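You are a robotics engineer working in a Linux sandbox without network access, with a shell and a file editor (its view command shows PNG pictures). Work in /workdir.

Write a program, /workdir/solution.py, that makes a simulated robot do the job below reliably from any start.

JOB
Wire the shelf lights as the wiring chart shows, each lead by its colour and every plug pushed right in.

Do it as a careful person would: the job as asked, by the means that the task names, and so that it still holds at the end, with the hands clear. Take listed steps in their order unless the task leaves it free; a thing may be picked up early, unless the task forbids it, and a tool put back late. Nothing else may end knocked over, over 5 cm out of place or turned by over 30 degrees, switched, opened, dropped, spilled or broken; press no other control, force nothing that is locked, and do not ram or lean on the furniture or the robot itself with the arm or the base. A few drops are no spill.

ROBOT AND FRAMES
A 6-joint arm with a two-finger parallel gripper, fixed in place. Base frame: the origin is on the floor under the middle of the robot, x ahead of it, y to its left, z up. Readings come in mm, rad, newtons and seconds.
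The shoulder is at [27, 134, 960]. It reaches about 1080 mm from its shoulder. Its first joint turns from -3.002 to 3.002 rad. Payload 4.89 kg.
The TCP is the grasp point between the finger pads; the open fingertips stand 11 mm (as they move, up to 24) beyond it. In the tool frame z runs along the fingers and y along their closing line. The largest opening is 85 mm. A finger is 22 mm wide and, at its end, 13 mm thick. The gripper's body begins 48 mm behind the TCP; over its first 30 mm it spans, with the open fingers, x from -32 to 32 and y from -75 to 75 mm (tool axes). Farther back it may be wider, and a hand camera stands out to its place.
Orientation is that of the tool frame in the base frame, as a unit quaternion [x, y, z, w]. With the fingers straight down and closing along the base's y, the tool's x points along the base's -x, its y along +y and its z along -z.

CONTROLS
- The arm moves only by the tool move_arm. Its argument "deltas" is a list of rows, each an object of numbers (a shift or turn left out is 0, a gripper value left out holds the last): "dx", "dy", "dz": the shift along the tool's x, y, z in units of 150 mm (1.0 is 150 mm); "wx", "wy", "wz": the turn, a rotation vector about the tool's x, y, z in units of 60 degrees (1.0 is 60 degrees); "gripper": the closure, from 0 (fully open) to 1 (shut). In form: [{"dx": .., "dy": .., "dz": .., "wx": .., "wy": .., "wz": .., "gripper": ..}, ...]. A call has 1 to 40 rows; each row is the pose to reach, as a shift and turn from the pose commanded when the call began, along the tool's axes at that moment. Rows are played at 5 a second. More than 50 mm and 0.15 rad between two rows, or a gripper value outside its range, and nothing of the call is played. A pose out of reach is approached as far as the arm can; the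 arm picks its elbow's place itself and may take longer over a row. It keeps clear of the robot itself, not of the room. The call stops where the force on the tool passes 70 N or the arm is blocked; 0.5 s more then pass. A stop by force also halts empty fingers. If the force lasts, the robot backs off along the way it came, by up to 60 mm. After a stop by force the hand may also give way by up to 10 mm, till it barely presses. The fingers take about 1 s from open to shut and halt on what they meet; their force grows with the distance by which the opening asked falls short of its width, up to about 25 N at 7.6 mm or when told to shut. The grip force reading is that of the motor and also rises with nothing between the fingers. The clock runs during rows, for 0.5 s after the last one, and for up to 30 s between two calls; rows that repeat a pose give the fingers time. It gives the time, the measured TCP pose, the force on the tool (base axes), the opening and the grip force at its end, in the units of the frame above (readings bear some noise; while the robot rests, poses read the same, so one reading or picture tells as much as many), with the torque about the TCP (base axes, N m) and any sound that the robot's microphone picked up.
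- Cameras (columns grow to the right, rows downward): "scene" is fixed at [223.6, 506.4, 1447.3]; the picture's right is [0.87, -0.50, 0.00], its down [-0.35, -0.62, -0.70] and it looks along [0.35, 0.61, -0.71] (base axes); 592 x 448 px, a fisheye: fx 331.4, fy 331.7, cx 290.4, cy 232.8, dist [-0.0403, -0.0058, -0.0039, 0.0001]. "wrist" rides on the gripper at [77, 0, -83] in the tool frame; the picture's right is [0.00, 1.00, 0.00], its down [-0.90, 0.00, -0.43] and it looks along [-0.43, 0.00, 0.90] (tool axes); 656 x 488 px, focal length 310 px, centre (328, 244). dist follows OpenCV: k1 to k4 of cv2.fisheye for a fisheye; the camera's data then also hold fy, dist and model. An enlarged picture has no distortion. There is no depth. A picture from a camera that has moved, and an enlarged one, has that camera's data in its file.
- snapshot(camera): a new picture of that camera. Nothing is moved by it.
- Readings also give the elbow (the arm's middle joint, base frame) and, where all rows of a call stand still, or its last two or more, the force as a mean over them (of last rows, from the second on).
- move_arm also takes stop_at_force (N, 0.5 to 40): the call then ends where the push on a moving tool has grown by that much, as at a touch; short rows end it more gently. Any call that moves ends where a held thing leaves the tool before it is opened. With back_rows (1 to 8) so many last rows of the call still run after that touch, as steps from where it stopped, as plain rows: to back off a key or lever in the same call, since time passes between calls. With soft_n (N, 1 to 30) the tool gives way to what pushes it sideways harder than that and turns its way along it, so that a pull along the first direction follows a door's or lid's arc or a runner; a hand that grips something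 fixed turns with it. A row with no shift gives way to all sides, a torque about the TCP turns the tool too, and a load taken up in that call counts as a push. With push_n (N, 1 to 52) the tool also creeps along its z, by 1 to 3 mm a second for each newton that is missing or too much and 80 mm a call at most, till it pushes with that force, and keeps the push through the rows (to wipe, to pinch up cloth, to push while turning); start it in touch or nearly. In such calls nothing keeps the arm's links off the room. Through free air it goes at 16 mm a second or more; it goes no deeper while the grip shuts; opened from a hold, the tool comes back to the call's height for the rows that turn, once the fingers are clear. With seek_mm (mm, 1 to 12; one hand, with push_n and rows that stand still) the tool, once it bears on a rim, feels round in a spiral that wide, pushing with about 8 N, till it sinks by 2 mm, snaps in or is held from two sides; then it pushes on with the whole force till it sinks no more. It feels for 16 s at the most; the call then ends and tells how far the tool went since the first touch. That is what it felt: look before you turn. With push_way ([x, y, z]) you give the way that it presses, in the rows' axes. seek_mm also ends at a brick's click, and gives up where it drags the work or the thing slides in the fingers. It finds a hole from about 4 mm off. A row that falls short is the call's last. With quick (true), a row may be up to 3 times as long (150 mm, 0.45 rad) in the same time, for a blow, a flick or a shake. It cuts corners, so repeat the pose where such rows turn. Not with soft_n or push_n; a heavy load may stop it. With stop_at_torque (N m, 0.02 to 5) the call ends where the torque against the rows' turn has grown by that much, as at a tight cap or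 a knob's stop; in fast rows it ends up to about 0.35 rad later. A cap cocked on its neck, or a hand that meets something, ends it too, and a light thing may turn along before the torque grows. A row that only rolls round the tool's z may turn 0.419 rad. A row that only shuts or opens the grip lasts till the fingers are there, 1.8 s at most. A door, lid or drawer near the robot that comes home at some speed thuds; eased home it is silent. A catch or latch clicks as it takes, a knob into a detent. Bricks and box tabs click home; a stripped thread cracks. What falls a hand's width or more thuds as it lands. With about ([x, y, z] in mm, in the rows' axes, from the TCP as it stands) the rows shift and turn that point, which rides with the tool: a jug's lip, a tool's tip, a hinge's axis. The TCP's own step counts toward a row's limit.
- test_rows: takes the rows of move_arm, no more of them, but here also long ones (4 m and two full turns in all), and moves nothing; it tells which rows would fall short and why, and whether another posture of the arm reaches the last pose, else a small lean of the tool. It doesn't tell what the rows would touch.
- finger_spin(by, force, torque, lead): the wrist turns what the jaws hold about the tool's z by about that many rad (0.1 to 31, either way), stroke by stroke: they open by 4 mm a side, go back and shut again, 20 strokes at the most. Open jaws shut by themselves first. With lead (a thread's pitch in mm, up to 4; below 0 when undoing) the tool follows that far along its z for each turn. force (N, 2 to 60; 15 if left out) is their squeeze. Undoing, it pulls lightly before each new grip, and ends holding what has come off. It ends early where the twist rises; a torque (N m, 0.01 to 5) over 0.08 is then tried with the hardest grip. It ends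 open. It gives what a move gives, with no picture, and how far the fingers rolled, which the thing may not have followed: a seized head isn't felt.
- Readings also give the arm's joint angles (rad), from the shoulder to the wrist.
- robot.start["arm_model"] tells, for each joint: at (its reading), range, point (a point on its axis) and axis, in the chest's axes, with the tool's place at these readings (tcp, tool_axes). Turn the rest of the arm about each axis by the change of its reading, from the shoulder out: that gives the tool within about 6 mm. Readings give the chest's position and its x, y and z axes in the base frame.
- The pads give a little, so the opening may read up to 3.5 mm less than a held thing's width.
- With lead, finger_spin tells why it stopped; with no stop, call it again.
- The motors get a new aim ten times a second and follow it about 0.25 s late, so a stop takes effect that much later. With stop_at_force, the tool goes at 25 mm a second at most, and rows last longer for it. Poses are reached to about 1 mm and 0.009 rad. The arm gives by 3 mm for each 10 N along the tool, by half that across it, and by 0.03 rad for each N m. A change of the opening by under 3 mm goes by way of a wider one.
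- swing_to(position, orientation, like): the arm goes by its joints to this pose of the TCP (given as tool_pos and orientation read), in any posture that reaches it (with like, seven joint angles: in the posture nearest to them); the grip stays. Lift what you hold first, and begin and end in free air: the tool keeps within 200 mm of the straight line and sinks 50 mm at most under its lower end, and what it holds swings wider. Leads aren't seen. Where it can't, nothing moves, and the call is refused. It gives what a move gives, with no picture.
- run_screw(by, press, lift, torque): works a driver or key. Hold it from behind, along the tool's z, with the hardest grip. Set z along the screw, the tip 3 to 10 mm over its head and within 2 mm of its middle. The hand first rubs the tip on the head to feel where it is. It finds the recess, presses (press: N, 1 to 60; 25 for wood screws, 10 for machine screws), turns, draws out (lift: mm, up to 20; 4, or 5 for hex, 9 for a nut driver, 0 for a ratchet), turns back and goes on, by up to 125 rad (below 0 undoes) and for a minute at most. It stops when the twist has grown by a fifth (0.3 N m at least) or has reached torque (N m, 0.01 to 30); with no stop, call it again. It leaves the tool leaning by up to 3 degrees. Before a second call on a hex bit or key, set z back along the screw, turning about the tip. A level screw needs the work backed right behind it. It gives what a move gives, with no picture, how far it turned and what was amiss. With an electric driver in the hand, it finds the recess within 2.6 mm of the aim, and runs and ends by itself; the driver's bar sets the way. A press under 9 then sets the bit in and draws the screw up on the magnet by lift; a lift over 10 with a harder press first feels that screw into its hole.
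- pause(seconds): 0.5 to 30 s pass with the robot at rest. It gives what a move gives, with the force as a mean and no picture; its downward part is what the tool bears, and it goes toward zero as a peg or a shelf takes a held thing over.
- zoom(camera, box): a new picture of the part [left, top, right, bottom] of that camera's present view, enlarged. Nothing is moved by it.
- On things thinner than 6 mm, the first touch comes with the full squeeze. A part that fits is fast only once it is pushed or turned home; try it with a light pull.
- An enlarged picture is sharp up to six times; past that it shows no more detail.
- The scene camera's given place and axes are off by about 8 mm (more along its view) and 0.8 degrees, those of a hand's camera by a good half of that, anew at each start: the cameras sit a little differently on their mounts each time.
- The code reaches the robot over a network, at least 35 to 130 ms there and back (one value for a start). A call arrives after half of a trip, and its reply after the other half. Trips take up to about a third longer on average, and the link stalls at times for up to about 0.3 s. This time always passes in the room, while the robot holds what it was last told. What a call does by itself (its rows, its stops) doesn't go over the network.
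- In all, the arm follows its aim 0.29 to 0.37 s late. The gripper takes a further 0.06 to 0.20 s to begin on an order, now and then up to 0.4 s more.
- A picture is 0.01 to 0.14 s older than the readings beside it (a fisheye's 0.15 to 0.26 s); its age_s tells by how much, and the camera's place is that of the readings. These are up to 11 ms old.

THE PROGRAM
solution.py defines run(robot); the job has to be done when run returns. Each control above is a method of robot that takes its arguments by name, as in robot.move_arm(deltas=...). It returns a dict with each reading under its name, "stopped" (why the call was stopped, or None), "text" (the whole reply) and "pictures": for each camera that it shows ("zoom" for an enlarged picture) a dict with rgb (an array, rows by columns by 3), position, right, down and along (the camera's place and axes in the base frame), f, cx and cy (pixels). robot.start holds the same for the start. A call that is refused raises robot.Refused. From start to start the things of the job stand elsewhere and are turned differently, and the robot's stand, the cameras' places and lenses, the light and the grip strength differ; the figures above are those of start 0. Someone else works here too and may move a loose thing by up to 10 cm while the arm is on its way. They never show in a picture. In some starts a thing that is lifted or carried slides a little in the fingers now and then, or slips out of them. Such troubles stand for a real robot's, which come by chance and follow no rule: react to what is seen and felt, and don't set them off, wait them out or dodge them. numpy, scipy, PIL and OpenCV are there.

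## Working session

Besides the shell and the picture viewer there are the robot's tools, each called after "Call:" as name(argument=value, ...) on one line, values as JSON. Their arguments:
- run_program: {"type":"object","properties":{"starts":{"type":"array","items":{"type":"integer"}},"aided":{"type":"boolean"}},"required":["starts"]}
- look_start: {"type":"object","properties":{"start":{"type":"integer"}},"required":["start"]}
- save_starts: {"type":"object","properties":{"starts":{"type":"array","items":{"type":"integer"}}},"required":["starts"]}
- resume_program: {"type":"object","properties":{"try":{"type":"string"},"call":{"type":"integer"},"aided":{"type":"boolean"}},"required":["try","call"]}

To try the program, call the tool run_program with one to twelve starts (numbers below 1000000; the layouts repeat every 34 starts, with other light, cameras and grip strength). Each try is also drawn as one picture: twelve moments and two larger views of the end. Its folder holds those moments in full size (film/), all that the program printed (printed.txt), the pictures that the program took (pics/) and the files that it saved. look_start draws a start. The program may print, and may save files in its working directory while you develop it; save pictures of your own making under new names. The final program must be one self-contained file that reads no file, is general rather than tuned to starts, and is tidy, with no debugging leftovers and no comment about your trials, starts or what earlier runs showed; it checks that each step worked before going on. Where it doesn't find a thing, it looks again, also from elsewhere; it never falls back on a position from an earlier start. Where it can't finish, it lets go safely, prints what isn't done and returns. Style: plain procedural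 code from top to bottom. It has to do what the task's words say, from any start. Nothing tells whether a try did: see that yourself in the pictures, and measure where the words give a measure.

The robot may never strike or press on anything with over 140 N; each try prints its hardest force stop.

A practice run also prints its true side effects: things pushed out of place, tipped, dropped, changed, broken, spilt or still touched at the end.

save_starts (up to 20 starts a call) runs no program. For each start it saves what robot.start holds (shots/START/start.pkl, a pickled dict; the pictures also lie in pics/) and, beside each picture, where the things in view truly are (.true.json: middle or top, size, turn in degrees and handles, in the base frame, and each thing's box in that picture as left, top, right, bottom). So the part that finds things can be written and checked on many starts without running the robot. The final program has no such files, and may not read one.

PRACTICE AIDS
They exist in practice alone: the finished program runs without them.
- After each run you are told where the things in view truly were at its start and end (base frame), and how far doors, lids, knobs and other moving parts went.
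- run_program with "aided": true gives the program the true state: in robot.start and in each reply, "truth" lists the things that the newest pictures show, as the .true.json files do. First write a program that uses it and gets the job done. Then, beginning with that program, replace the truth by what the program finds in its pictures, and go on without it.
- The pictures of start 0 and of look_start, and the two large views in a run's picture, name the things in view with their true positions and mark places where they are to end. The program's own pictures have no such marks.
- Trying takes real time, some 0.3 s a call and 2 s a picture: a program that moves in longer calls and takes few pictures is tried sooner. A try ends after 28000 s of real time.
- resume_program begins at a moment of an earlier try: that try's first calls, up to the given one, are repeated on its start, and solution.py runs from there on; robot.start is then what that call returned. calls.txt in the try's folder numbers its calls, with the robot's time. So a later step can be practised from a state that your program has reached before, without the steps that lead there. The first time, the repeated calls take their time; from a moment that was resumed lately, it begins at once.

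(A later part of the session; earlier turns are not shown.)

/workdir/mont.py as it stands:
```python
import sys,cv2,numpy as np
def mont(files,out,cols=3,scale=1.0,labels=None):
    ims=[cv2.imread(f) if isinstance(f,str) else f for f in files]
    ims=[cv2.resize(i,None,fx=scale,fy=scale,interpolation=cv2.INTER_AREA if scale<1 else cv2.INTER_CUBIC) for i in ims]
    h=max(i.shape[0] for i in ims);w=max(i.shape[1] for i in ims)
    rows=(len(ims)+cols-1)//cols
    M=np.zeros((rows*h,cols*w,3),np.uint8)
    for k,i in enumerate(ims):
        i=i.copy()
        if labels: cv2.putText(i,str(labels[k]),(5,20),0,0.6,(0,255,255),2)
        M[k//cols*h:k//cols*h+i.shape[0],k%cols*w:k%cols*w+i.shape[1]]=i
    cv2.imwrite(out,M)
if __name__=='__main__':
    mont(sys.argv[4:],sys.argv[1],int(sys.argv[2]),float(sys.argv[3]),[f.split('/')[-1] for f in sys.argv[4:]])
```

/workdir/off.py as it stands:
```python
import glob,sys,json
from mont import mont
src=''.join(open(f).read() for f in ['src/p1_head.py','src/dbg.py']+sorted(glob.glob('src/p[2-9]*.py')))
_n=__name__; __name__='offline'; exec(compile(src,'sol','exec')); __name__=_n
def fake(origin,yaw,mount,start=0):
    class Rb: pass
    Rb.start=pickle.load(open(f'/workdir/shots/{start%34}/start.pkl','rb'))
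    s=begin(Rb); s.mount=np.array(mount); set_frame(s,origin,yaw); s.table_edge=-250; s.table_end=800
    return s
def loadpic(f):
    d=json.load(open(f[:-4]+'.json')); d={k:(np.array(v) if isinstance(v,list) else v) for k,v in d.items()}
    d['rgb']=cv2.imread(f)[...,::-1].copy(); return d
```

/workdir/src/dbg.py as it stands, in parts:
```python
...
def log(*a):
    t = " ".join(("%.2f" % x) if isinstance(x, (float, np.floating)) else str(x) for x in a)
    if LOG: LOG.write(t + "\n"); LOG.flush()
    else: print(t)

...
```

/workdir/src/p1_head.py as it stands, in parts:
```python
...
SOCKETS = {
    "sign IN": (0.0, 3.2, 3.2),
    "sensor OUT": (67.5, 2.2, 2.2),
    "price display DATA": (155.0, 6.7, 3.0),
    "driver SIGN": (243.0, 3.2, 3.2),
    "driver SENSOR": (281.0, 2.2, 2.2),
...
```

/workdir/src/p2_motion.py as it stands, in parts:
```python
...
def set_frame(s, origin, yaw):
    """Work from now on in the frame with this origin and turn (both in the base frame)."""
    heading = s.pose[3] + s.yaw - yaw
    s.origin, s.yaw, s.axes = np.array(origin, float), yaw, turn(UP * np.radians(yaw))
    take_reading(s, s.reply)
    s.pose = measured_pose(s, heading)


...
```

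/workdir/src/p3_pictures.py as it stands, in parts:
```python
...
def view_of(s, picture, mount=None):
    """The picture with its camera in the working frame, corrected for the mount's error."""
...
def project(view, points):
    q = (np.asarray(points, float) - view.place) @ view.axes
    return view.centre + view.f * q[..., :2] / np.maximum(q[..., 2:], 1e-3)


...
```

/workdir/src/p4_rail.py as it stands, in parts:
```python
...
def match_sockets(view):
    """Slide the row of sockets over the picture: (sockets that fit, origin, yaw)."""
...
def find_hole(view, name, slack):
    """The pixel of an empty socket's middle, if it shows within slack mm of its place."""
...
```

Call:
run_program(starts=[0,4,17,11,22,30,27,6])

```text
start 0: the program ran to its end; ended at 616 s after 333 calls; force stops 0; side effects: none; picture: runs/013_start0/film.png
truly, at the start (base frame, mm): red lead middle [224.0, 592.0, 743.0]; red plug middle [150.0, 699.0, 747.0], turned -3.0 degrees; red plug middle [310.0, 690.0, 747.0], turned -3.0 degrees; black lead middle [500.0, 495.0, 740.0]; black plug middle [479.0, 614.0, 748.0], turned -23.0 degrees; black plug middle [600.0, 561.0, 747.0], turned -23.0 degrees; blue lead middle [-26.0, 542.0, 743.0]; blue plug middle [-84.0, 635.0, 747.0], turned 2.0 degrees; blue plug middle [26.0, 640.0, 747.0], turned 2.0 degrees; yellow lead middle [95.0, 540.0, 743.0]; yellow plug middle [104.0, 639.0, 747.0], turned -29.0 degrees; yellow plug middle [175.0, 600.0, 747.0], turned -29.0 degrees; green lead middle [481.0, 590.0, 743.0]; green plug middle [434.0, 677.0, 747.0], turned 5.0 degrees; green plug middle [514.0, 683.0, 747.0], turned 5.0 degrees
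truly, at the end (base frame, mm): red lead middle [156.0, 646.0, 763.0]; red plug middle [35.0, 733.0, 784.0], turned 0.0 degrees; red plug middle [278.0, 733.0, 784.0], turned 0.0 degrees; black lead middle [217.0, 645.0, 775.0]; black plug middle [316.0, 735.0, 784.0], turned -180.0 degrees; black plug middle [103.0, 735.0, 784.0], turned 1.0 degrees; blue lead middle [272.0, 644.0, 766.0]; blue plug middle [190.0, 732.0, 784.0], turned 0.0 degrees; blue plug middle [354.0, 732.0, 784.0], turned 0.0 degrees; yellow lead middle [422.0, 646.0, 763.0]; yellow plug middle [392.0, 733.0, 784.0], turned 0.0 degrees; yellow plug middle [457.0, 733.0, 784.0], turned 0.0 degrees; green lead middle [583.0, 646.0, 762.0]; green plug middle [553.0, 733.0, 784.0], turned 0.0 degrees; green plug middle [617.0, 733.0, 784.0], turned 0.0 degrees; wiring chart middle [335.0, 990.0, 953.0], turned 2.0 degrees
10 True

start 4: the program ran to its end; ended at 687 s after 322 calls; force stops 0; side effects: none; picture: runs/013_start4/film.png
truly, at the start (base frame, mm): red lead middle [351.0, 576.0, 743.0]; red plug middle [291.0, 691.0, 747.0], turned -10.0 degrees; red plug middle [449.0, 663.0, 747.0], turned -10.0 degrees; black lead middle [699.0, 471.0, 735.0]; black plug middle [617.0, 557.0, 748.0], turned 10.0 degrees; black plug middle [747.0, 580.0, 747.0], turned 10.0 degrees; blue lead middle [90.0, 549.0, 743.0]; blue plug middle [97.0, 659.0, 747.0], turned -34.0 degrees; blue plug middle [189.0, 599.0, 747.0], turned -33.0 degrees; yellow lead middle [299.0, 515.0, 744.0]; yellow plug middle [263.0, 607.0, 747.0], turned -2.0 degrees; yellow plug middle [343.0, 605.0, 748.0], turned -3.0 degrees; green lead middle [425.0, 479.0, 739.0]; green plug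 middle [404.0, 576.0, 747.0], turned -12.0 degrees; green plug middle [482.0, 559.0, 747.0], turned -12.0 degrees
truly, at the end (base frame, mm): red lead middle [207.0, 647.0, 760.0]; red plug middle [85.0, 733.0, 784.0], turned 0.0 degrees; red plug middle [328.0, 733.0, 784.0], turned 0.0 degrees; black lead middle [141.0, 489.0, 655.0]; black plug middle [149.0, 597.0, 747.0], turned -67.0 degrees; blue lead middle [322.0, 646.0, 761.0]; blue plug middle [240.0, 732.0, 784.0], turned 0.0 degrees; blue plug middle [404.0, 732.0, 784.0], turned -1.0 degrees; yellow lead middle [473.0, 645.0, 761.0]; yellow plug middle [442.0, 732.0, 782.0], turned 0.0 degrees; yellow plug middle [507.0, 733.0, 784.0], turned 0.0 degrees; green lead middle [634.0, 646.0, 763.0]; green plug middle [603.0, 733.0, 784.0], turned 0.0 degrees; green plug middle [667.0, 733.0, 784.0], turned 0.0 degrees; wiring chart middle [390.0, 997.0, 953.0], turned 0.0 degrees
trouble the place is out of reach
8 False

start 17: the program ran to its end; ended at 212 s after 87 calls; force stops 0; side effects: none; picture: runs/013_start17/film.png
truly, at the start (base frame, mm): red lead middle [320.0, 611.0, 743.0]; red plug middle [283.0, 735.0, 747.0], turned -21.0 degrees; red plug middle [432.0, 677.0, 747.0], turned -21.0 degrees; black lead middle [720.0, 613.0, 743.0]; black plug middle [628.0, 691.0, 747.0], turned 17.0 degrees; black plug middle [755.0, 729.0, 747.0], turned 17.0 degrees; blue lead middle [45.0, 609.0, 743.0]; blue plug middle [-1.0, 709.0, 747.0], turned -5.0 degrees; blue plug middle [109.0, 699.0, 747.0], turned -5.0 degrees; yellow lead middle [172.0, 610.0, 743.0]; yellow plug middle [154.0, 708.0, 747.0], turned -13.0 degrees; yellow plug middle [232.0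, 689.0, 747.0], turned -13.0 degrees; green lead middle [501.0, 574.0, 743.0]; green plug middle [476.0, 669.0, 747.0], turned -9.0 degrees; green plug middle [555.0, 656.0, 747.0], turned -9.0 degrees
truly, at the end (base frame, mm): red lead middle [322.0, 611.0, 743.0]; red plug middle [283.0, 736.0, 747.0], turned -22.0 degrees; red plug middle [432.0, 677.0, 747.0], turned -21.0 degrees; black lead middle [720.0, 613.0, 743.0]; black plug middle [628.0, 691.0, 747.0], turned 17.0 degrees; black plug middle [755.0, 729.0, 747.0], turned 17.0 degrees; blue lead middle [45.0, 609.0, 743.0]; blue plug middle [-1.0, 709.0, 747.0], turned -5.0 degrees; blue plug middle [109.0, 699.0, 747.0], turned -5.0 degrees; yellow lead middle [493.0, 646.0, 756.0]; yellow plug middle [375.0, 591.0, 749.0], turned 91.0 degrees; yellow plug middle [507.0, 783.0, 784.0], turned 0.0 degrees; green lead middle [427.0, 636.0, 750.0]; green plug middle [474.0, 716.0, 750.0], turned -58.0 degrees; green plug middle [526.0, 661.0, 747.0], turned -54.0 degrees; wiring chart middle [390.0, 1047.0, 953.0], turned 0.0 degrees
trouble the arm was stopped: stopped in row 2: the held thing left the tool; the commanded pose is now the measured one
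1 False

start 11: the program ran to its end; ended at 651 s after 315 calls; force stops 0; side effects: none; picture: runs/013_start11/film.png
truly, at the start (base frame, mm): red lead middle [649.0, 250.0, 743.0]; red plug middle [648.0, 380.0, 747.0], turned -38.0 degrees; red plug middle [775.0, 282.0, 747.0], turned -38.0 degrees; black lead middle [878.0, -25.0, 743.0]; black plug middle [898.0, 94.0, 747.0], turned -42.0 degrees; black plug middle [995.0, 5.0, 747.0], turned -42.0 degrees; blue lead middle [384.0, 515.0, 743.0]; blue plug middle [435.0, 613.0, 747.0], turned -58.0 degrees; blue plug middle [494.0, 520.0, 747.0], turned -58.0 degrees; yellow lead middle [489.0, 340.0, 743.0]; yellow plug middle [496.0, 439.0, 747.0], turned -28.0 degrees; yellow plug middle [567.0, 402.0, 747.0], turned -28.0 degrees; green lead middle [752.0, 104.0, 743.0]; green plug middle [765.0, 202.0, 747.0], turned -31.0 degrees; green plug middle [833.0, 160.0, 747.0], turned -31.0 degrees
truly, at the end (base frame, mm): red lead middle [568.0, 418.0, 758.0]; red plug middle [543.0, 564.0, 784.0], turned -45.0 degrees; red plug middle [715.0, 392.0, 784.0], turned -45.0 degrees; black lead middle [606.0, 380.0, 764.0]; black plug middle [592.0, 518.0, 784.0], turned -45.0 degrees; black plug middle [743.0, 367.0, 784.0], turned -45.0 degrees; blue lead middle [650.0, 334.0, 762.0]; blue plug middle [652.0, 454.0, 784.0], turned -45.0 degrees; blue plug middle [768.0, 338.0, 784.0], turned -45.0 degrees; yellow lead middle [755.0, 226.0, 768.0]; yellow plug middle [795.0, 312.0, 784.0], turned -45.0 degrees; yellow plug middle [841.0, 266.0, 784.0], turned -45.0 degrees; green lead middle [869.0, 112.0, 769.0]; green plug middle [909.0, 198.0, 784.0], turned -45.0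 degrees; green plug middle [954.0, 152.0, 784.0], turned -45.0 degrees; wiring chart middle [942.0, 528.0, 953.0], turned -44.0 degrees
10 True

start 22: the program ran to its end; ended at 498 s after 223 calls; force stops 0; side effects: none; picture: runs/013_start22/film.png
truly, at the start (base frame, mm): red lead middle [488.0, 566.0, 744.0]; red plug middle [436.0, 686.0, 747.0], turned -16.0 degrees; red plug middle [591.0, 643.0, 747.0], turned -12.0 degrees; black lead middle [731.0, 574.0, 743.0]; black plug middle [711.0, 693.0, 747.0], turned -23.0 degrees; black plug middle [832.0, 640.0, 747.0], turned -23.0 degrees; blue lead middle [69.0, 497.0, 742.0]; blue plug middle [43.0, 604.0, 747.0], turned -17.0 degrees; blue plug middle [149.0, 572.0, 747.0], turned -17.0 degrees; yellow lead middle [253.0, 569.0, 743.0]; yellow plug middle [212.0, 659.0, 747.0], turned 1.0 degrees; yellow plug middle [292.0, 660.0, 747.0], turned 1.0 degrees; green lead middle [594.0, 585.0, 743.0]; green plug middle [551.0, 674.0, 747.0], turned 2.0 degrees; green plug middle [632.0, 677.0, 747.0], turned 2.0 degrees; bottle cap middle [-138.0, 640.0, 910.0], turned -105.0 degrees
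truly, at the end (base frame, mm): red lead middle [260.0, 647.0, 757.0]; red plug middle [135.0, 733.0, 784.0], turned 0.0 degrees; red plug middle [378.0, 732.0, 783.0], turned 0.0 degrees; black lead middle [195.0, 491.0, 655.0]; black plug middle [203.0, 599.0, 748.0], turned -64.0 degrees; blue lead middle [373.0, 644.0, 766.0]; blue plug middle [290.0, 732.0, 784.0], turned 0.0 degrees; blue plug middle [454.0, 732.0, 784.0], turned 0.0 degrees; yellow lead middle [524.0, 644.0, 769.0]; yellow plug middle [492.0, 733.0, 784.0], turned 0.0 degrees; yellow plug middle [557.0, 733.0, 784.0], turned 0.0 degrees; green lead middle [442.0, 550.0, 743.0]; green plug middle [383.0, 642.0, 747.0], turned 3.0 degrees; green plug middle [541.0, 623.0, 747.0], turned -38.0 degrees; wiring chart middle [440.0, 997.0, 953.0], turned 0.0 degrees
trouble the place is out of reach
6 False

start 30: the program crashed; ended at 61 s after 33 calls; force stops 0; side effects: none; picture: runs/013_start30/film.png
truly, at the start (base frame, mm): red lead middle [361.0, 602.0, 743.0]; red plug middle [294.0, 713.0, 747.0], turned -7.0 degrees; red plug middle [453.0, 694.0, 747.0], turned -7.0 degrees; black lead middle [748.0, 628.0, 743.0]; black plug middle [639.0, 679.0, 747.0], turned 32.0 degrees; black plug middle [751.0, 748.0, 747.0], turned 32.0 degrees; blue lead middle [68.0, 575.0, 743.0]; blue plug middle [-17.0, 644.0, 747.0], turned 21.0 degrees; blue plug middle [86.0, 684.0, 747.0], turned 21.0 degrees; yellow lead middle [214.0, 601.0, 743.0]; yellow plug middle [168.0, 688.0, 747.0], turned 5.0 degrees; yellow plug middle [247.0, 695.0, 747.0], turned 5.0 degrees; green lead middle [555.0, 651.0, 743.0]; green plug middle [501.0, 734.0, 747.0], turned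 9.0 degrees; green plug middle [580.0, 747.0, 747.0], turned 9.0 degrees; bottle cap middle [-188.0, 690.0, 910.0], turned -105.0 degrees
truly, at the end (base frame, mm): red lead middle [361.0, 602.0, 743.0]; red plug middle [294.0, 713.0, 747.0], turned -7.0 degrees; red plug middle [453.0, 694.0, 747.0], turned -7.0 degrees; black lead middle [748.0, 628.0, 743.0]; black plug middle [639.0, 679.0, 747.0], turned 32.0 degrees; black plug middle [751.0, 748.0, 747.0], turned 32.0 degrees; blue lead middle [68.0, 575.0, 743.0]; blue plug middle [86.0, 684.0, 747.0], turned 21.0 degrees; yellow lead middle [214.0, 601.0, 743.0]; yellow plug middle [168.0, 688.0, 747.0], turned 5.0 degrees; yellow plug middle [247.0, 695.0, 747.0], turned 5.0 degrees; green lead middle [555.0, 651.0, 743.0]; green plug middle [501.0, 734.0, 747.0], turned 9.0 degrees; green plug middle [580.0, 747.0, 747.0], turned 9.0 degrees; wiring chart middle [390.0, 1047.0, 953.0], turned 0.0 degrees; bottle cap middle [-188.0, 690.0, 910.0], turned -105.0 degrees
Traceback (most recent call last):
  File "solution.py", line 1164, in run
    calibrate(s, find_rail(s))
    ~~~~~~~~~^^^^^^^^^^^^^^^^^
  File "solution.py", line 473, in calibrate
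    raise Trouble("the sockets could not be measured")
<run_path>.Trouble: the sockets could not be measured

start 27: the program ran to its end; ended at 881 s after 407 calls; force stops 0; side effects: none; picture: runs/013_start27/film.png
truly, at the start (base frame, mm): red lead middle [428.0, 497.0, 743.0]; red plug middle [340.0, 592.0, 747.0], turned 5.0 degrees; red plug middle [500.0, 605.0, 747.0], turned 5.0 degrees; black lead middle [795.0, 442.0, 743.0]; black plug middle [690.0, 501.0, 747.0], turned 27.0 degrees; black plug middle [808.0, 561.0, 747.0], turned 27.0 degrees; blue lead middle [140.0, 483.0, 743.0]; blue plug middle [57.0, 555.0, 747.0], turned 19.0 degrees; blue plug middle [161.0, 592.0, 747.0], turned 19.0 degrees; yellow lead middle [340.0, 427.0, 744.0]; yellow plug middle [283.0, 508.0, 747.0], turned 12.0 degrees; yellow plug middle [361.0, 525.0, 748.0], turned 12.0 degrees; green lead middle [450.0, 398.0, 741.0]; green plug middle [460.0, 496.0, 748.0], turned -30.0 degrees; green plug middle [529.0, 456.0, 747.0], turned -30.0 degrees
truly, at the end (base frame, mm): red lead middle [257.0, 548.0, 757.0]; red plug middle [135.0, 633.0, 784.0], turned 0.0 degrees; red plug middle [378.0, 632.0, 784.0], turned 0.0 degrees; black lead middle [319.0, 553.0, 763.0]; black plug middle [202.0, 635.0, 784.0], turned -10.0 degrees; black plug middle [416.0, 635.0, 784.0], turned 0.0 degrees; blue lead middle [365.0, 545.0, 769.0]; blue plug middle [454.0, 632.0, 784.0], turned 0.0 degrees; blue plug middle [290.0, 632.0, 784.0], turned 180.0 degrees; yellow lead middle [525.0, 544.0, 769.0]; yellow plug middle [492.0, 633.0, 784.0], turned 0.0 degrees; yellow plug middle [557.0, 633.0, 784.0], turned 0.0 degrees; green lead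 middle [685.0, 544.0, 768.0]; green plug middle [653.0, 633.0, 784.0], turned 0.0 degrees; green plug middle [717.0, 633.0, 784.0], turned 0.0 degrees; wiring chart middle [425.0, 889.0, 953.0], turned -1.0 degrees
10 False

start 6: the program ran to its end; ended at 743 s after 407 calls; force stops 0; side effects: none; picture: runs/013_start6/film.png
truly, at the start (base frame, mm): red lead middle [490.0, 509.0, 743.0]; red plug middle [393.0, 596.0, 747.0], turned 10.0 degrees; red plug middle [551.0, 623.0, 747.0], turned 10.0 degrees; black lead middle [719.0, 463.0, 743.0]; black plug middle [631.0, 545.0, 747.0], turned 13.0 degrees; black plug middle [760.0, 576.0, 747.0], turned 13.0 degrees; blue lead middle [235.0, 429.0, 739.0]; blue plug middle [179.0, 523.0, 747.0], turned 1.0 degrees; blue plug middle [289.0, 524.0, 747.0], turned 1.0 degrees; yellow lead middle [270.0, 533.0, 743.0]; yellow plug middle [249.0, 629.0, 747.0], turned -11.0 degrees; yellow plug middle [327.0, 614.0, 747.0], turned -11.0 degrees; green lead middle [637.0, 543.0, 743.0]; green plug middle [592.0, 631.0, 747.0], turned 3.0 degrees; green plug middle [672.0, 636.0, 747.0], turned 3.0 degrees; energy row ticket middle [-65.0, 508.0, 769.0], turned 0.0 degrees
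truly, at the end (base frame, mm): red lead middle [307.0, 598.0, 759.0]; red plug middle [185.0, 683.0, 784.0], turned 0.0 degrees; red plug middle [428.0, 683.0, 784.0], turned 0.0 degrees; black lead middle [362.0, 599.0, 761.0]; black plug middle [252.0, 685.0, 784.0], turned 0.0 degrees; black plug middle [466.0, 685.0, 784.0], turned 0.0 degrees; blue lead middle [431.0, 596.0, 761.0]; blue plug middle [340.0, 682.0, 784.0], turned 0.0 degrees; blue plug middle [504.0, 682.0, 784.0], turned 0.0 degrees; yellow lead middle [561.0, 598.0, 762.0]; yellow plug middle [542.0, 683.0, 784.0], turned -1.0 degrees; yellow plug middle [607.0, 683.0, 784.0], turned -1.0 degrees; green lead middle [734.0, 596.0, 762.0]; green plug middle [703.0, 683.0, 783.0], turned 0.0 degrees; green plug middle [767.0, 683.0, 784.0], turned 0.0 degrees; wiring chart middle [490.0, 947.0, 953.0], turned 0.0 degrees
10 False
```

```bash
cd /workdir; cat > lg.sh <<'E'
grep -E "^(ORDER|FIRST|STAGE|SECOND|REROUTE|REPUSH|TROUBLE|LOST|calibr|guess|match)|MISS|stopped|put down|hoist|drag|carried False|not seen" runs/$1/log.txt | sed -e 's/  */ /g' | cut -c1-${2:-130}
E
echo "--30"; sh lg.sh 013_start30; echo "--17"; sh lg.sh 013_start17 | tail -n +4; tail -5 runs/013_start17/log.txt | cut -c1-160; echo "--4"; sh lg.sh 013_start4 200| tail -9; echo "--22"; sh lg.sh 013_start22 200| tail -5; python - <<'E'
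from mont import mont
import glob
fs=sorted(glob.glob('runs/013_start4/map*.jpg'))[-4:]+sorted(glob.glob('runs/013_start22/map*.jpg'))[-2:]+sorted(glob.glob('runs/013_start17/map*.jpg'))
mont(fs,'v/a.jpg',3,0.75,[f[9:-4] for f in fs])
E
```

```text
--30
guess -45.00 0.75 [ 95.24 774.86 0. ] 0.50
match 7 [-39. -0.48 0. ] -0.10
calibrated 3 0.01 [132.5 766.97 757.19] -2.88 [-0.89 -0.08 15.39 0. -0. -0. ]
calibrated 6 0.50 [121.68 753.95 749.17] -1.02 [19.67 -8.36 14.33 -0.03 -0.03 -0.05]
--17
ORDER ('yellow', 'red', 'blue', 'black', 'green') [0.0, 1.0, 2.3, 0.0, 1.0] 44.70
FIRST yellow [ 146.98 -107.98 8.3 ] bar A IN
 drag [[147.0, -108.0, 150.0, -13.0], [247.0, -182.0, 150.0, 0.0], [397.0, -182.0, 150.0, 0.0]] tail -> [ 142.44 -109.2 ] 6.58
SECOND yellow None driver LIGHTS 110.70
REROUTE yellow bar A IN
 hoist (np.float64(225.0), np.float64(-150.0))
SECOND yellow [ 300.65 -203.56 8.3 ] driver LIGHTS 192.70
 down stopped [0.11 0.27 2.17] [-0.5 -0.5 0.2] stopped in row 4: the force on the tool changed by as much as was asked; the comman
TROUBLE the arm was stopped: stopped in row 2: the held thing left the tool; the commanded pose is now the measured one
SECOND yellow [ 300.65 -203.56    8.3 ] driver LIGHTS 192.70
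  near 7 c=[ 300.85 -204.     10.8 ] hd=52.8 pitch=-4.3 roll=-0.2 seen=1.00 err=0.04 sc=-1.00 cov 0.00
  over 8 c=[ 300.74 -203.92   10.52] hd=52.7 pitch=-8.5 roll=-0.2 seen=1.00 err=0.04 sc=-1.00 tilt 25.00
  down stopped [0.11 0.27 2.17] [-0.5 -0.5  0.2] stopped in row 4: the force on the tool changed by as much as was asked; the commanded pose now lies on the row
TROUBLE the arm was stopped: stopped in row 2: the held thing left the tool; the commanded pose is now the measured one
--4
 hoist (np.float64(245.0), np.float64(-185.0))
SECOND red [ 166.95 -211.39 8.3 ] driver SIGN 552.30
ORDER ('black',) [np.float64(0.0)] 597.10
FIRST black [ 532.44 -192.05 8.3 ] sensor OUT
 drag [[532.0, -191.0, 150.0, 11.0], [432.0, -182.0, 150.0, 0.0], [18.0, -182.0, 150.0, 0.0]] tail -> [ 341.6 -177.1] 12.19
SECOND black None driver SENSOR 666.40
REROUTE black sensor OUT
 hoist (np.float64(280.0), np.float64(-190.0))
TROUBLE the place is out of reach
--22
 drag [[575.0, -56.0, 150.0, -23.0], [475.0, -182.0, 150.0, 0.0], [-8.0, -182.0, 150.0, 0.0]] tail -> [ 315.79 -158.45] 15.00
SECOND black None driver SENSOR 477.30
REROUTE black sensor OUT
 hoist (np.float64(300.0), np.float64(-165.0))
TROUBLE the place is out of reach
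```

View /workdir/v/a.jpg

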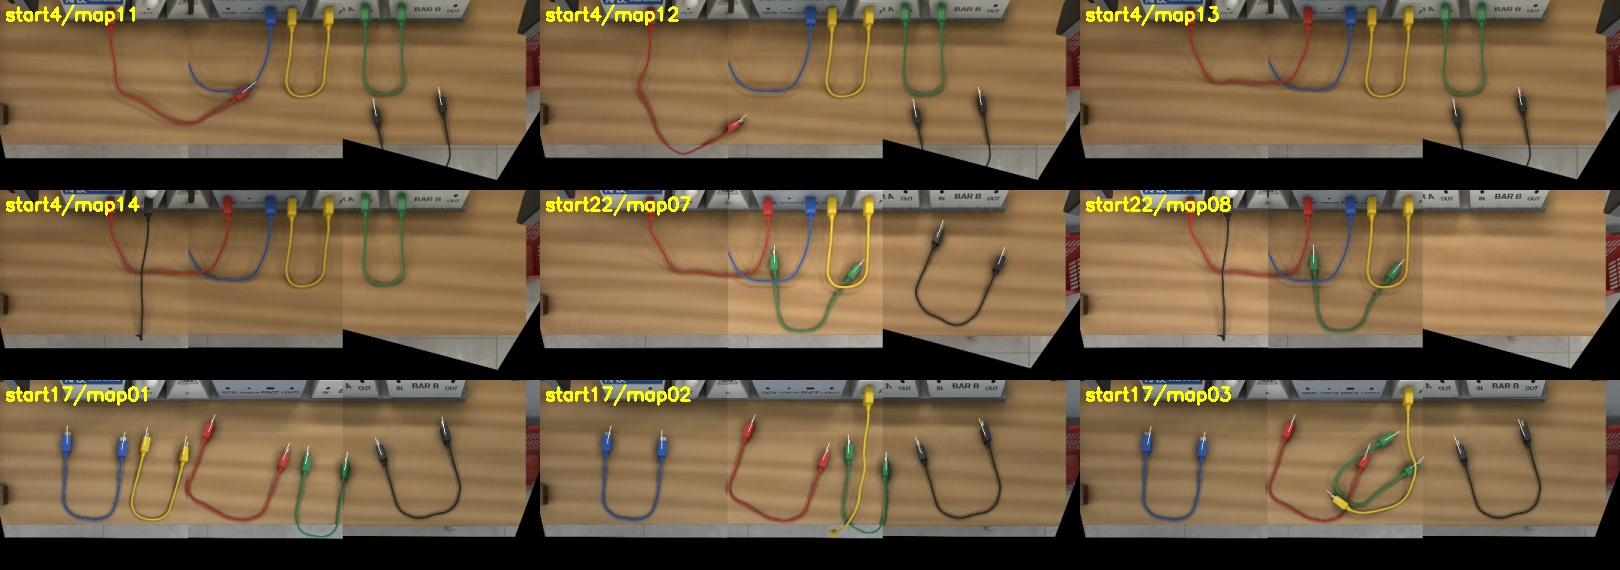

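```bash
cd /workdir && cat > tails.py <<'E'
import re,sys,glob
for f in sorted(sum([glob.glob(f'runs/{r}_start*/log.txt') for r in sys.argv[1:]],[])):
    L=open(f).read().split('\n'); loose={}; cur=None
    for l in L:
        m=re.match(r'  loose (\w+) (.*)',l)
        if m: loose[m[1]]=[(int(p[0][0]),int(p[0][1]),p[1]) for p in eval(m[2])[:2]]
        if l.startswith('FIRST') or l.startswith('REROUTE'):
            c=l.split()[1]; cur=[c,loose[c] if l[0]=='F' else 'rr',' '.join(l.split()[-2:]),'direct']
        if cur and l.startswith('  drag'): cur[3]='drag%d pred%s'%(eval(l[7:l.index('tail')])[-1][0],re.sub(r'\.\d*| +',' ',l[l.index('->')+2:l.rindex(']')+1]).replace('  ',' '))
        if cur and l.startswith('  hoist'): cur[3]='hoist'+str(re.findall(r'\((-?[\d.]+)\)',l))
        if l.startswith('SECOND') and cur:
            print(f[5:-8],*cur,'=>',loose[cur[0]][:1]); cur=None
E
python tails.py 013 | sed -e 's/_start/:/' | cut -c1-150
```

```text
013:0 green [(400, -70, 0), (480, -63, 0)] B IN direct => [(403, -73, 10)]
013:0 yellow [(69, -109, -30), (140, -149, -30)] A IN drag422 pred [ 158 -129 ] => [(225, -172, 90)]
013:0 red [(275, -58, 0), (116, -48, 0)] sign IN direct => [(249, -70, -40)]
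013:0 blue [(-9, -107, 0), (-119, -111, 0)] driver PRICE drag319 pred [ 20 -137 ] => [(126, -208, 90)]
013:0 black [(564, -188, -20), (542, -121, -60)] sensor OUT drag-8 pred [ 315 -151 ] => [(223, -219, -70)]
013:11 yellow [(55, -136, 20), (132, -114, 20)] A IN drag422 pred [ 158 -148 ] => [(274, -221, 100)]
013:11 red [(205, -72, 10)] sign IN hoist['285.0', '-115.0'] => [(216, -137, -40)]
013:11 blue [(-27, -94, 0), (-111, -57, -10)] driver PRICE drag294 pred [ 4 -97 ] => [(107, -194, 90)]
013:11 black [(584, -98, 0), (716, -92, 0)] sensor OUT drag-8 pred [ 315 -155 ] => [(229, -213, -70)]
013:11 green [(491, -96, 10), (413, -113, 10)] B IN drag732 pred [ 468 -126 ] => [(474, -146, 60)]
013:17 yellow [(69, -89, -10), (147, -108, -10)] A IN drag397 pred [ 142 -109 ] => []
013:17 yellow rr A IN hoist['225.0', '-150.0'] => [(301, -204, 50)]
013:22 yellow [(77, -88, 0), (157, -86, 0)] A IN drag422 pred [ 161 -114 ] => [(269, -210, 100)]
013:22 red [(302, -59, -20), (457, -104, -10)] sign IN drag-50 pred [ 303 -131 ] => [(263, -176, -80)]
013:22 blue [(14, -174, -20), (-91, -142, -20)] driver PRICE drag319 pred [ 24 -151 ] => [(124, -210, 90)]
013:22 black [(575, -54, -20), (697, -108, -20)] sensor OUT drag-8 pred [ 315 -158 ] => []
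013:27 yellow [(226, -123, 10), (148, -140, 10)] A IN drag422 pred [ 156 -140 ] => [(266, -213, 90)]
013:27 red [(205, -54, 0)] sign IN hoist['260.0', '-165.0'] => [(186, -200, -50)]
013:27 black [(556, -148, 30), (673, -88, 30)] sensor OUT drag-8 pred [ 315 -150 ] => []
013:27 green [(376, -188, -50), (216, -129, 10)] B IN drag582 pred [ 317 -144 ] => [(433, -207, 90)]
013:27 black [(57, -143, -130), (156, -208, -60)] driver SENSOR drag281 pred [ 56 -142 ] => [(124, -184, -20)]
013:27 blue [(26, -56, 20), (-79, -92, 20)] driver PRICE drag519 pred [ 223 -117 ] => [(279, -187, 110)]
013:27 blue rr driver PRICE hoist['110.0', '-170.0'] => [(180, -196, 70)]
013:4 green [(319, -173, -10), (398, -188, -10)] B IN drag657 pred [ 388 -174 ] => [(451, -200, 70)]
013:4 yellow [(258, -142, 0), (178, -141, 0)] A IN drag497 pred [ 230 -147 ] => [(306, -202, 60)]
013:4 blue [(12, -89, -30), (106, -148, -30)] driver PRICE drag344 pred [ 52 -100 ] => [(130, -190, 80)]
013:4 red [(123, -89, 10), (366, -71, -10)] sign IN drag-25 pred [318 -85 ] => [(265, -146, -50)]
013:4 red rr sign IN hoist['245.0', '-185.0'] => [(167, -211, -50)]
013:4 black [(532, -192, 10), (663, -169, 10)] sensor OUT drag18 pred [ 341 -177 ] => []
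013:6 green [(407, -67, 0), (487, -62, 0)] B IN direct => [(429, -83, 30)]
013:6 yellow [(64, -68, -10), (142, -83, -10)] A IN drag397 pred [141 -97 ] => [(192, -219, 110)]
013:6 red [(212, -101, 30), (325, -93, 50)] sign IN direct => [(258, -114, -50)]
013:6 blue [(361, -102, -30), (115, -161, 30)] display DATA drag5 pred [ 299 -116 ] => [(345, -115, -40)]
013:6 black [(577, -125, 20), (539, -118, -20)] sensor OUT drag-8 pred [ 315 -156 ] => [(245, -192, -60)]
```

```bash
cd /workdir && tail -14 runs/013_start4/log.txt | cut -c1-170; tail -7 runs/013_start22/log.txt | cut -c1-170; echo; grep -h -E "^  seated" runs/013_start{0,11,6,27}/log.txt | sed -e 's/  */ /g' -e 's/sc=-1.00//' -e 's/c=\[[^]]*\]//' -e 's/pitch=[^ ]*//' | awk '{printf "%s | ", $0; if (NR%2==0) print ""}' | sed -e 's/seated //g' | head -28
```

```text
  push 5.0 [67.7  -5.89 -0.98] [ 1.27 -3.13 -2.61] None None
  push 5.0 [67.63 -3.13 -1.09] [ 0.11 -9.49 -1.1 ] None None
  push 4.1 [67.52  1.17 -1.19] [ 0.48 -8.53 -0.75] snap None
  push 4.4 [67.56  1.67 -0.93] [  0.13 -21.26   0.85] None None
  loose black []
SURVEY 14 fits so far 34
SECOND black None driver SENSOR 666.40
REROUTE black sensor OUT
  seated sensor OUT 35 c=[ 67.73 -17.02  44.99] hd=-0.1 pitch=79.4 roll=-0.0 seen=0.70 err=0.21 sc=-1.00 off [ 0.23 -2.02 -0.01]
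  over 36 c=[ 67.71 -16.69  43.66] hd=6.0 pitch=78.8 roll=1.3 seen=0.61 err=0.19 sc=-1.00 tilt 25.00
  shut 15.30 [ 0.8 -4.   1.2] crowded False
  carried True None [  67.69 -105.08   67.26] [ 0.2 -0.4 -1. ] 15.30
  hoist (np.float64(280.0), np.float64(-190.0))
TROUBLE the place is out of reach
REROUTE black sensor OUT
  seated sensor OUT 23 c=[ 67.64 -17.3   44.99] hd=0.9 pitch=78.3 roll=0.1 seen=0.70 err=0.22 sc=-1.00 off [ 0.14 -2.3  -0.01]
  over 24 c=[ 67.69 -16.62  42.38] hd=5.0 pitch=77.0 roll=1.4 seen=0.65 err=0.20 sc=-1.00 tilt 25.00
  shut 15.80 [ 3.6 -0.7  2.4] crowded False
  carried True None [  68.49 -104.73   65.82] [-0.5 -0.7 -0.8] 15.20
  hoist (np.float64(300.0), np.float64(-165.0))
TROUBLE the place is out of reach

 sign IN 31  hd=0.1  roll=0.1 seen=1.00 err=0.10  off [ 0.25 0.13 -0.05] |  sensor OUT 32  hd=-1.9  roll=-0.3 seen=0.69 err=0.21  off [ 0.1 -2.56 -0.01] | 
 sensor OUT 33  hd=-2.9  roll=-0.5 seen=0.67 err=0.20  off [ 0.11 -2.54 -0.01] |  price display DATA 35  hd=0.1  roll=0.1 seen=0.99 err=0.07  off [-0.02 0.03 -0.07] | 
 driver SIGN 36  hd=-0.1  roll=0.1 seen=1.00 err=0.11  off [ 0.11 -0.01 -0.05] |  driver SENSOR 37  hd=2.7  roll=3.5 seen=0.81 err=0.09  off [0.18 1.09 0. ] | 
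 driver PRICE 38  hd=-0.1  roll=0.1 seen=0.99 err=0.06  off [ 0.44 0.21 -0.05] |  driver LIGHTS 39  hd=0.1  roll=0.4 seen=0.95 err=0.05  off [ 0.19 0.21 -0.03] | 
 bar A IN 40  hd=0.0  roll=-0.1 seen=1.00 err=0.04  off [ 0.1 -0.08 -0.02] |  bar A OUT 41  hd=-0.1  roll=0.1 seen=1.00 err=0.10  off [ 0.22 0.04 -0.06] | 
 bar B IN 42  hd=-0.1  roll=0.1 seen=1.00 err=0.08  off [ 0.13 0.3 -0.03] |  sign IN 43  hd=0.1  roll=0.0 seen=1.00 err=0.11  off [ 0.29 -0.28 -0.07] | 
 sensor OUT 44  hd=1.0  roll=0.2 seen=0.69 err=0.16  off [ 0.67 1.67 -0.01] |  price display DATA 45  hd=0.1  roll=0.1 seen=0.99 err=0.07  off [-0.16 0.29 -0.05] | 
 driver SIGN 46  hd=-0.1  roll=0.1 seen=1.00 err=0.10  off [ 0.18 0. -0.05] |  driver SENSOR 47  hd=1.0  roll=3.1 seen=0.73 err=0.06  off [ 0.24 0.56 -0. ] | 
 driver PRICE 48  hd=-0.0  roll=-0.1 seen=0.99 err=0.07  off [ 0.34 0.27 -0.03] |  driver LIGHTS 49  hd=0.1  roll=0.4 seen=0.94 err=0.05  off [ 0.19 0.15 -0.03] | 
 bar A IN 50  hd=0.1  roll=-0.1 seen=1.00 err=0.06  off [ 0.21 0.11 -0.04] |  bar A OUT 51  hd=-0.1  roll=0.0 seen=1.00 err=0.09  off [ 0.36 -0.03 -0.06] | 
 bar B IN 52  hd=-0.1  roll=0.2 seen=1.00 err=0.07  off [ 0.22 0.42 -0.03] |  sign IN 33  hd=0.1  roll=-0.2 seen=1.00 err=0.12  off [-0.01 -0.27 -0.07] | 
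 sensor OUT 34  hd=-0.1  roll=0.3 seen=0.73 err=0.16  off [ 0.07 1.55 -0.01] |  price display DATA 35  hd=0.3  roll=-0.0 seen=0.99 err=0.07  off [ 0.52 0.1 -0.06] | 
 driver SIGN 36  hd=-0.1  roll=0.1 seen=1.00 err=0.10  off [-0.11 -0.19 -0.06] |  driver SENSOR 37  hd=0.0  roll=1.7 seen=0.82 err=0.05  off [-0.25 0.73 -0. ] | 
 driver PRICE 38  hd=0.0  roll=0.2 seen=0.99 err=0.06  off [ 0.28 0.42 -0.02] |  driver LIGHTS 39  hd=0.1  roll=0.4 seen=0.92 err=0.06  off [-0.06 0.31 -0.03] | 
 bar A IN 40  hd=0.2  roll=-0.0 seen=1.00 err=0.06  off [ 0.16 -0.09 -0.04] |  bar A OUT 41  hd=0.0  roll=0.2 seen=1.00 err=0.06  off [ 0.13 0.2 -0.02] | 
 bar B IN 42  hd=0.1  roll=-0.2 seen=1.00 err=0.07  off [ 0.12 0.03 -0.03] |  sign IN 41  hd=0.1  roll=-0.2 seen=1.00 err=0.08  off [-0.1 0.29 -0.04] | 
 sensor OUT 42  hd=5.9  roll=1.0 seen=0.66 err=0.29  off [ 0.01 -2.15 -0.01] |  sensor OUT 43  hd=7.6  roll=1.3 seen=0.66 err=0.26  off [-0.03 -2.16 -0.01] | 
 price display DATA 45  hd=-0.1  roll=0.1 seen=0.99 err=0.07  off [ 0.05 0.2 -0.05] |  driver SIGN 46  hd=-0.2  roll=0.2 seen=1.00 err=0.09  off [-0.21 0.14 -0.04] | 
 driver SENSOR 47  hd=2.3  roll=1.3 seen=0.79 err=0.07  off [-0.06 1.38 0.01] |  driver PRICE 48  hd=-0.0  roll=0.2 seen=0.99 err=0.06  off [-0.17 0.54 -0.04] | 
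 driver LIGHTS 49  hd=-0.8  roll=0.9 seen=0.91 err=0.05  off [-0.26 0.45 -0.03] |  bar A IN 50  hd=-0.5  roll=0.1 seen=1.00 err=0.05  off [-0.29 0.33 -0.03] | 
 bar A OUT 51  hd=-1.3  roll=3.7 seen=0.88 err=0.08  off [ 0.12 0.06 -0.01] |  bar B IN 52  hd=-0.1  roll=0.9 seen=1.00 err=0.06  off [ 0.22 0.54 -0.02] | 
 sign IN 53  hd=0.1  roll=-0.1 seen=1.00 err=0.08  off [ 0.02 0.33 -0.04] |  sensor OUT 54  hd=0.8  roll=0.1 seen=0.64 err=0.21  off [-0.01 -2.07 -0.01] | 
 sensor OUT 55  hd=0.2  roll=0.0 seen=0.67 err=0.22  off [ 0.11 -2.07 -0.01] |  price display DATA 57  hd=-0.1  roll=0.1 seen=0.99 err=0.06  off [ 0.08 0.55 -0.05] | 
 driver SIGN 58  hd=-0.2  roll=0.1 seen=1.00 err=0.08  off [-0.09 0.29 -0.04] |  driver SENSOR 59  hd=0.3  roll=0.8 seen=0.69 err=0.05  off [0.01 1.24 0.01] | 
 driver PRICE 60  hd=-0.0  roll=0.3 seen=0.99 err=0.05  off [-0.41 0.22 -0.02] |  driver LIGHTS 61  hd=-0.9  roll=0.9 seen=0.92 err=0.06  off [-0.5 0.09 -0.03] | 
 bar A IN 62  hd=-0.5  roll=0.1 seen=1.00 err=0.04  off [-0.28 0.07 -0.03] |  bar A OUT 63  hd=-1.6  roll=6.1 seen=0.95 err=0.13  off [ 0.32 0.1 -0.01] | 
 bar B IN 64  hd=-0.2  roll=0.9 seen=1.00 err=0.06  off [-0.04 0.52 -0.03] |  sensor OUT 16  hd=-2.7  roll=-0.5 seen=0.63 err=0.26  off [-0.02 -2.25 -0.01] | 
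 driver PRICE 37  hd=-0.0  roll=0.1 seen=1.00 err=0.05  off [-0.18 0.51 -0.03] |  sign IN 43  hd=0.3  roll=-0.3 seen=1.00 err=0.10  off [-0.21 0.29 -0.07] | 
```

```bash
cd /workdir && ls runs/013_start30/pics/*wrist.png | tr '\n' ' '; python - <<'E'
from mont import mont
import cv2,glob
ims=[cv2.imread('runs/013_start0/fit%03d.jpg'%k) for k in (32,37)]+[cv2.imread('runs/013_start6/fit059.jpg')]
fs=sorted(glob.glob('runs/013_start30/pics/*wrist.png'))
ims+=[cv2.rotate(cv2.imread(f),cv2.ROTATE_180) for f in fs[1:4]]
mont(ims,'v/a.jpg',3,0.8)
E
```

```text
runs/013_start30/pics/000_wrist.png runs/013_start30/pics/003_wrist.png runs/013_start30/pics/006_wrist.png runs/013_start30/pics/008_wrist.png runs/013_start30/pics/011_wrist.png runs/013_start30/pics/013_wrist.png runs/013_start30/pics/016_wrist.png runs/013_start30/pics/018_wrist.png runs/013_start30/pics/021_wrist.png runs/013_start30/pics/023_wrist.png runs/013_start30/pics/026_wrist.png runs/013_start30/pics/028_wrist.png runs/013_start30/pics/031_wrist.png runs/013_start30/pics/033_wrist.png runs/013_start30/pics/036_wrist.png runs/013_start30/pics/038_wrist.png runs/013_start30/pics/041_wrist.png 
```

View /workdir/v/a.jpg

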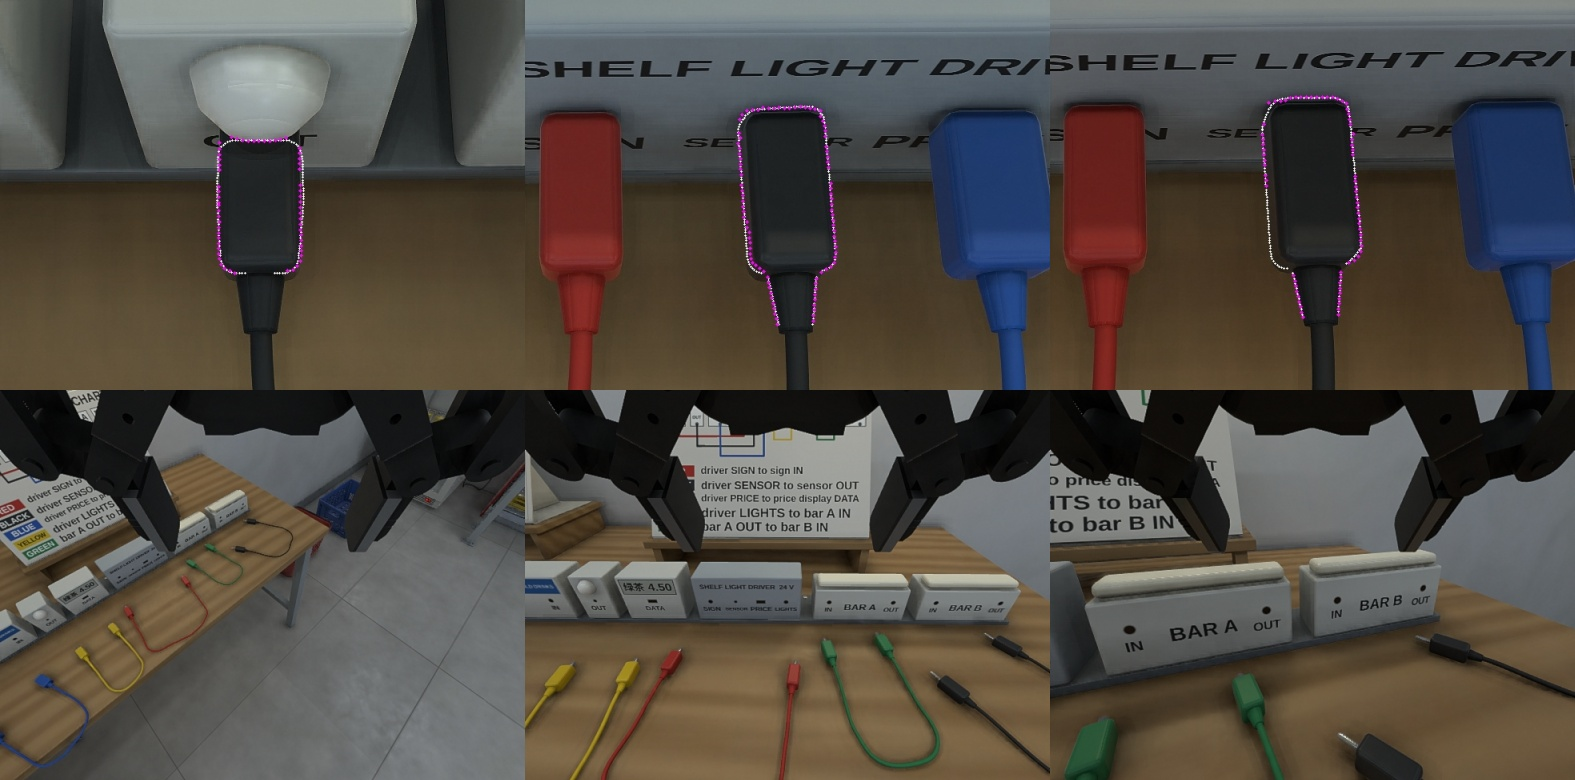

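```bash
cd /workdir && cat > m3.py <<'E'
from off import *
import glob
fs=sorted(glob.glob('runs/013_start30/pics/*wrist.png'))
s=fake((0,0,740),0,np.zeros(6),30)
print(s.shoulder)
set_frame(s,(s.shoulder[0]+95.24,s.shoulder[1]+774.86,740),0.5)
v=view_of(s,loadpic(fs[2]))
c,o,y=match_sockets(v); print(c,o,y)
set_frame(s,s.origin+s.axes@o,s.yaw+y); print(s.origin,s.yaw)
ims=[]
for f in (fs[2],fs[3],fs[5],fs[8]):
    v=view_of(s,loadpic(f)); im=np.clip(v.rgb[...,::-1]*1.5,0,255).astype(np.uint8)
    for n,(u,_,_) in SOCKETS.items():
        cv2.circle(im,tuple(np.int32(project(v,np.array([u,0,45.])))),2,(0,0,255),-1)
    print([n for n in SOCKETS if find_hole(v,n,5.0) is not None])
    ims.append(cv2.rotate(im,cv2.ROTATE_180)[130:330])
mont(ims,'v/a.jpg',2,1.2)
E
python m3.py
```

```text
[ 60.    0.1 959.9]
7 [-39.    -0.48   0.  ] -0.10000000000001741
[116.25 774.14 740.  ] 0.3999999999999826
[]
[]
[]
['sign IN']
```

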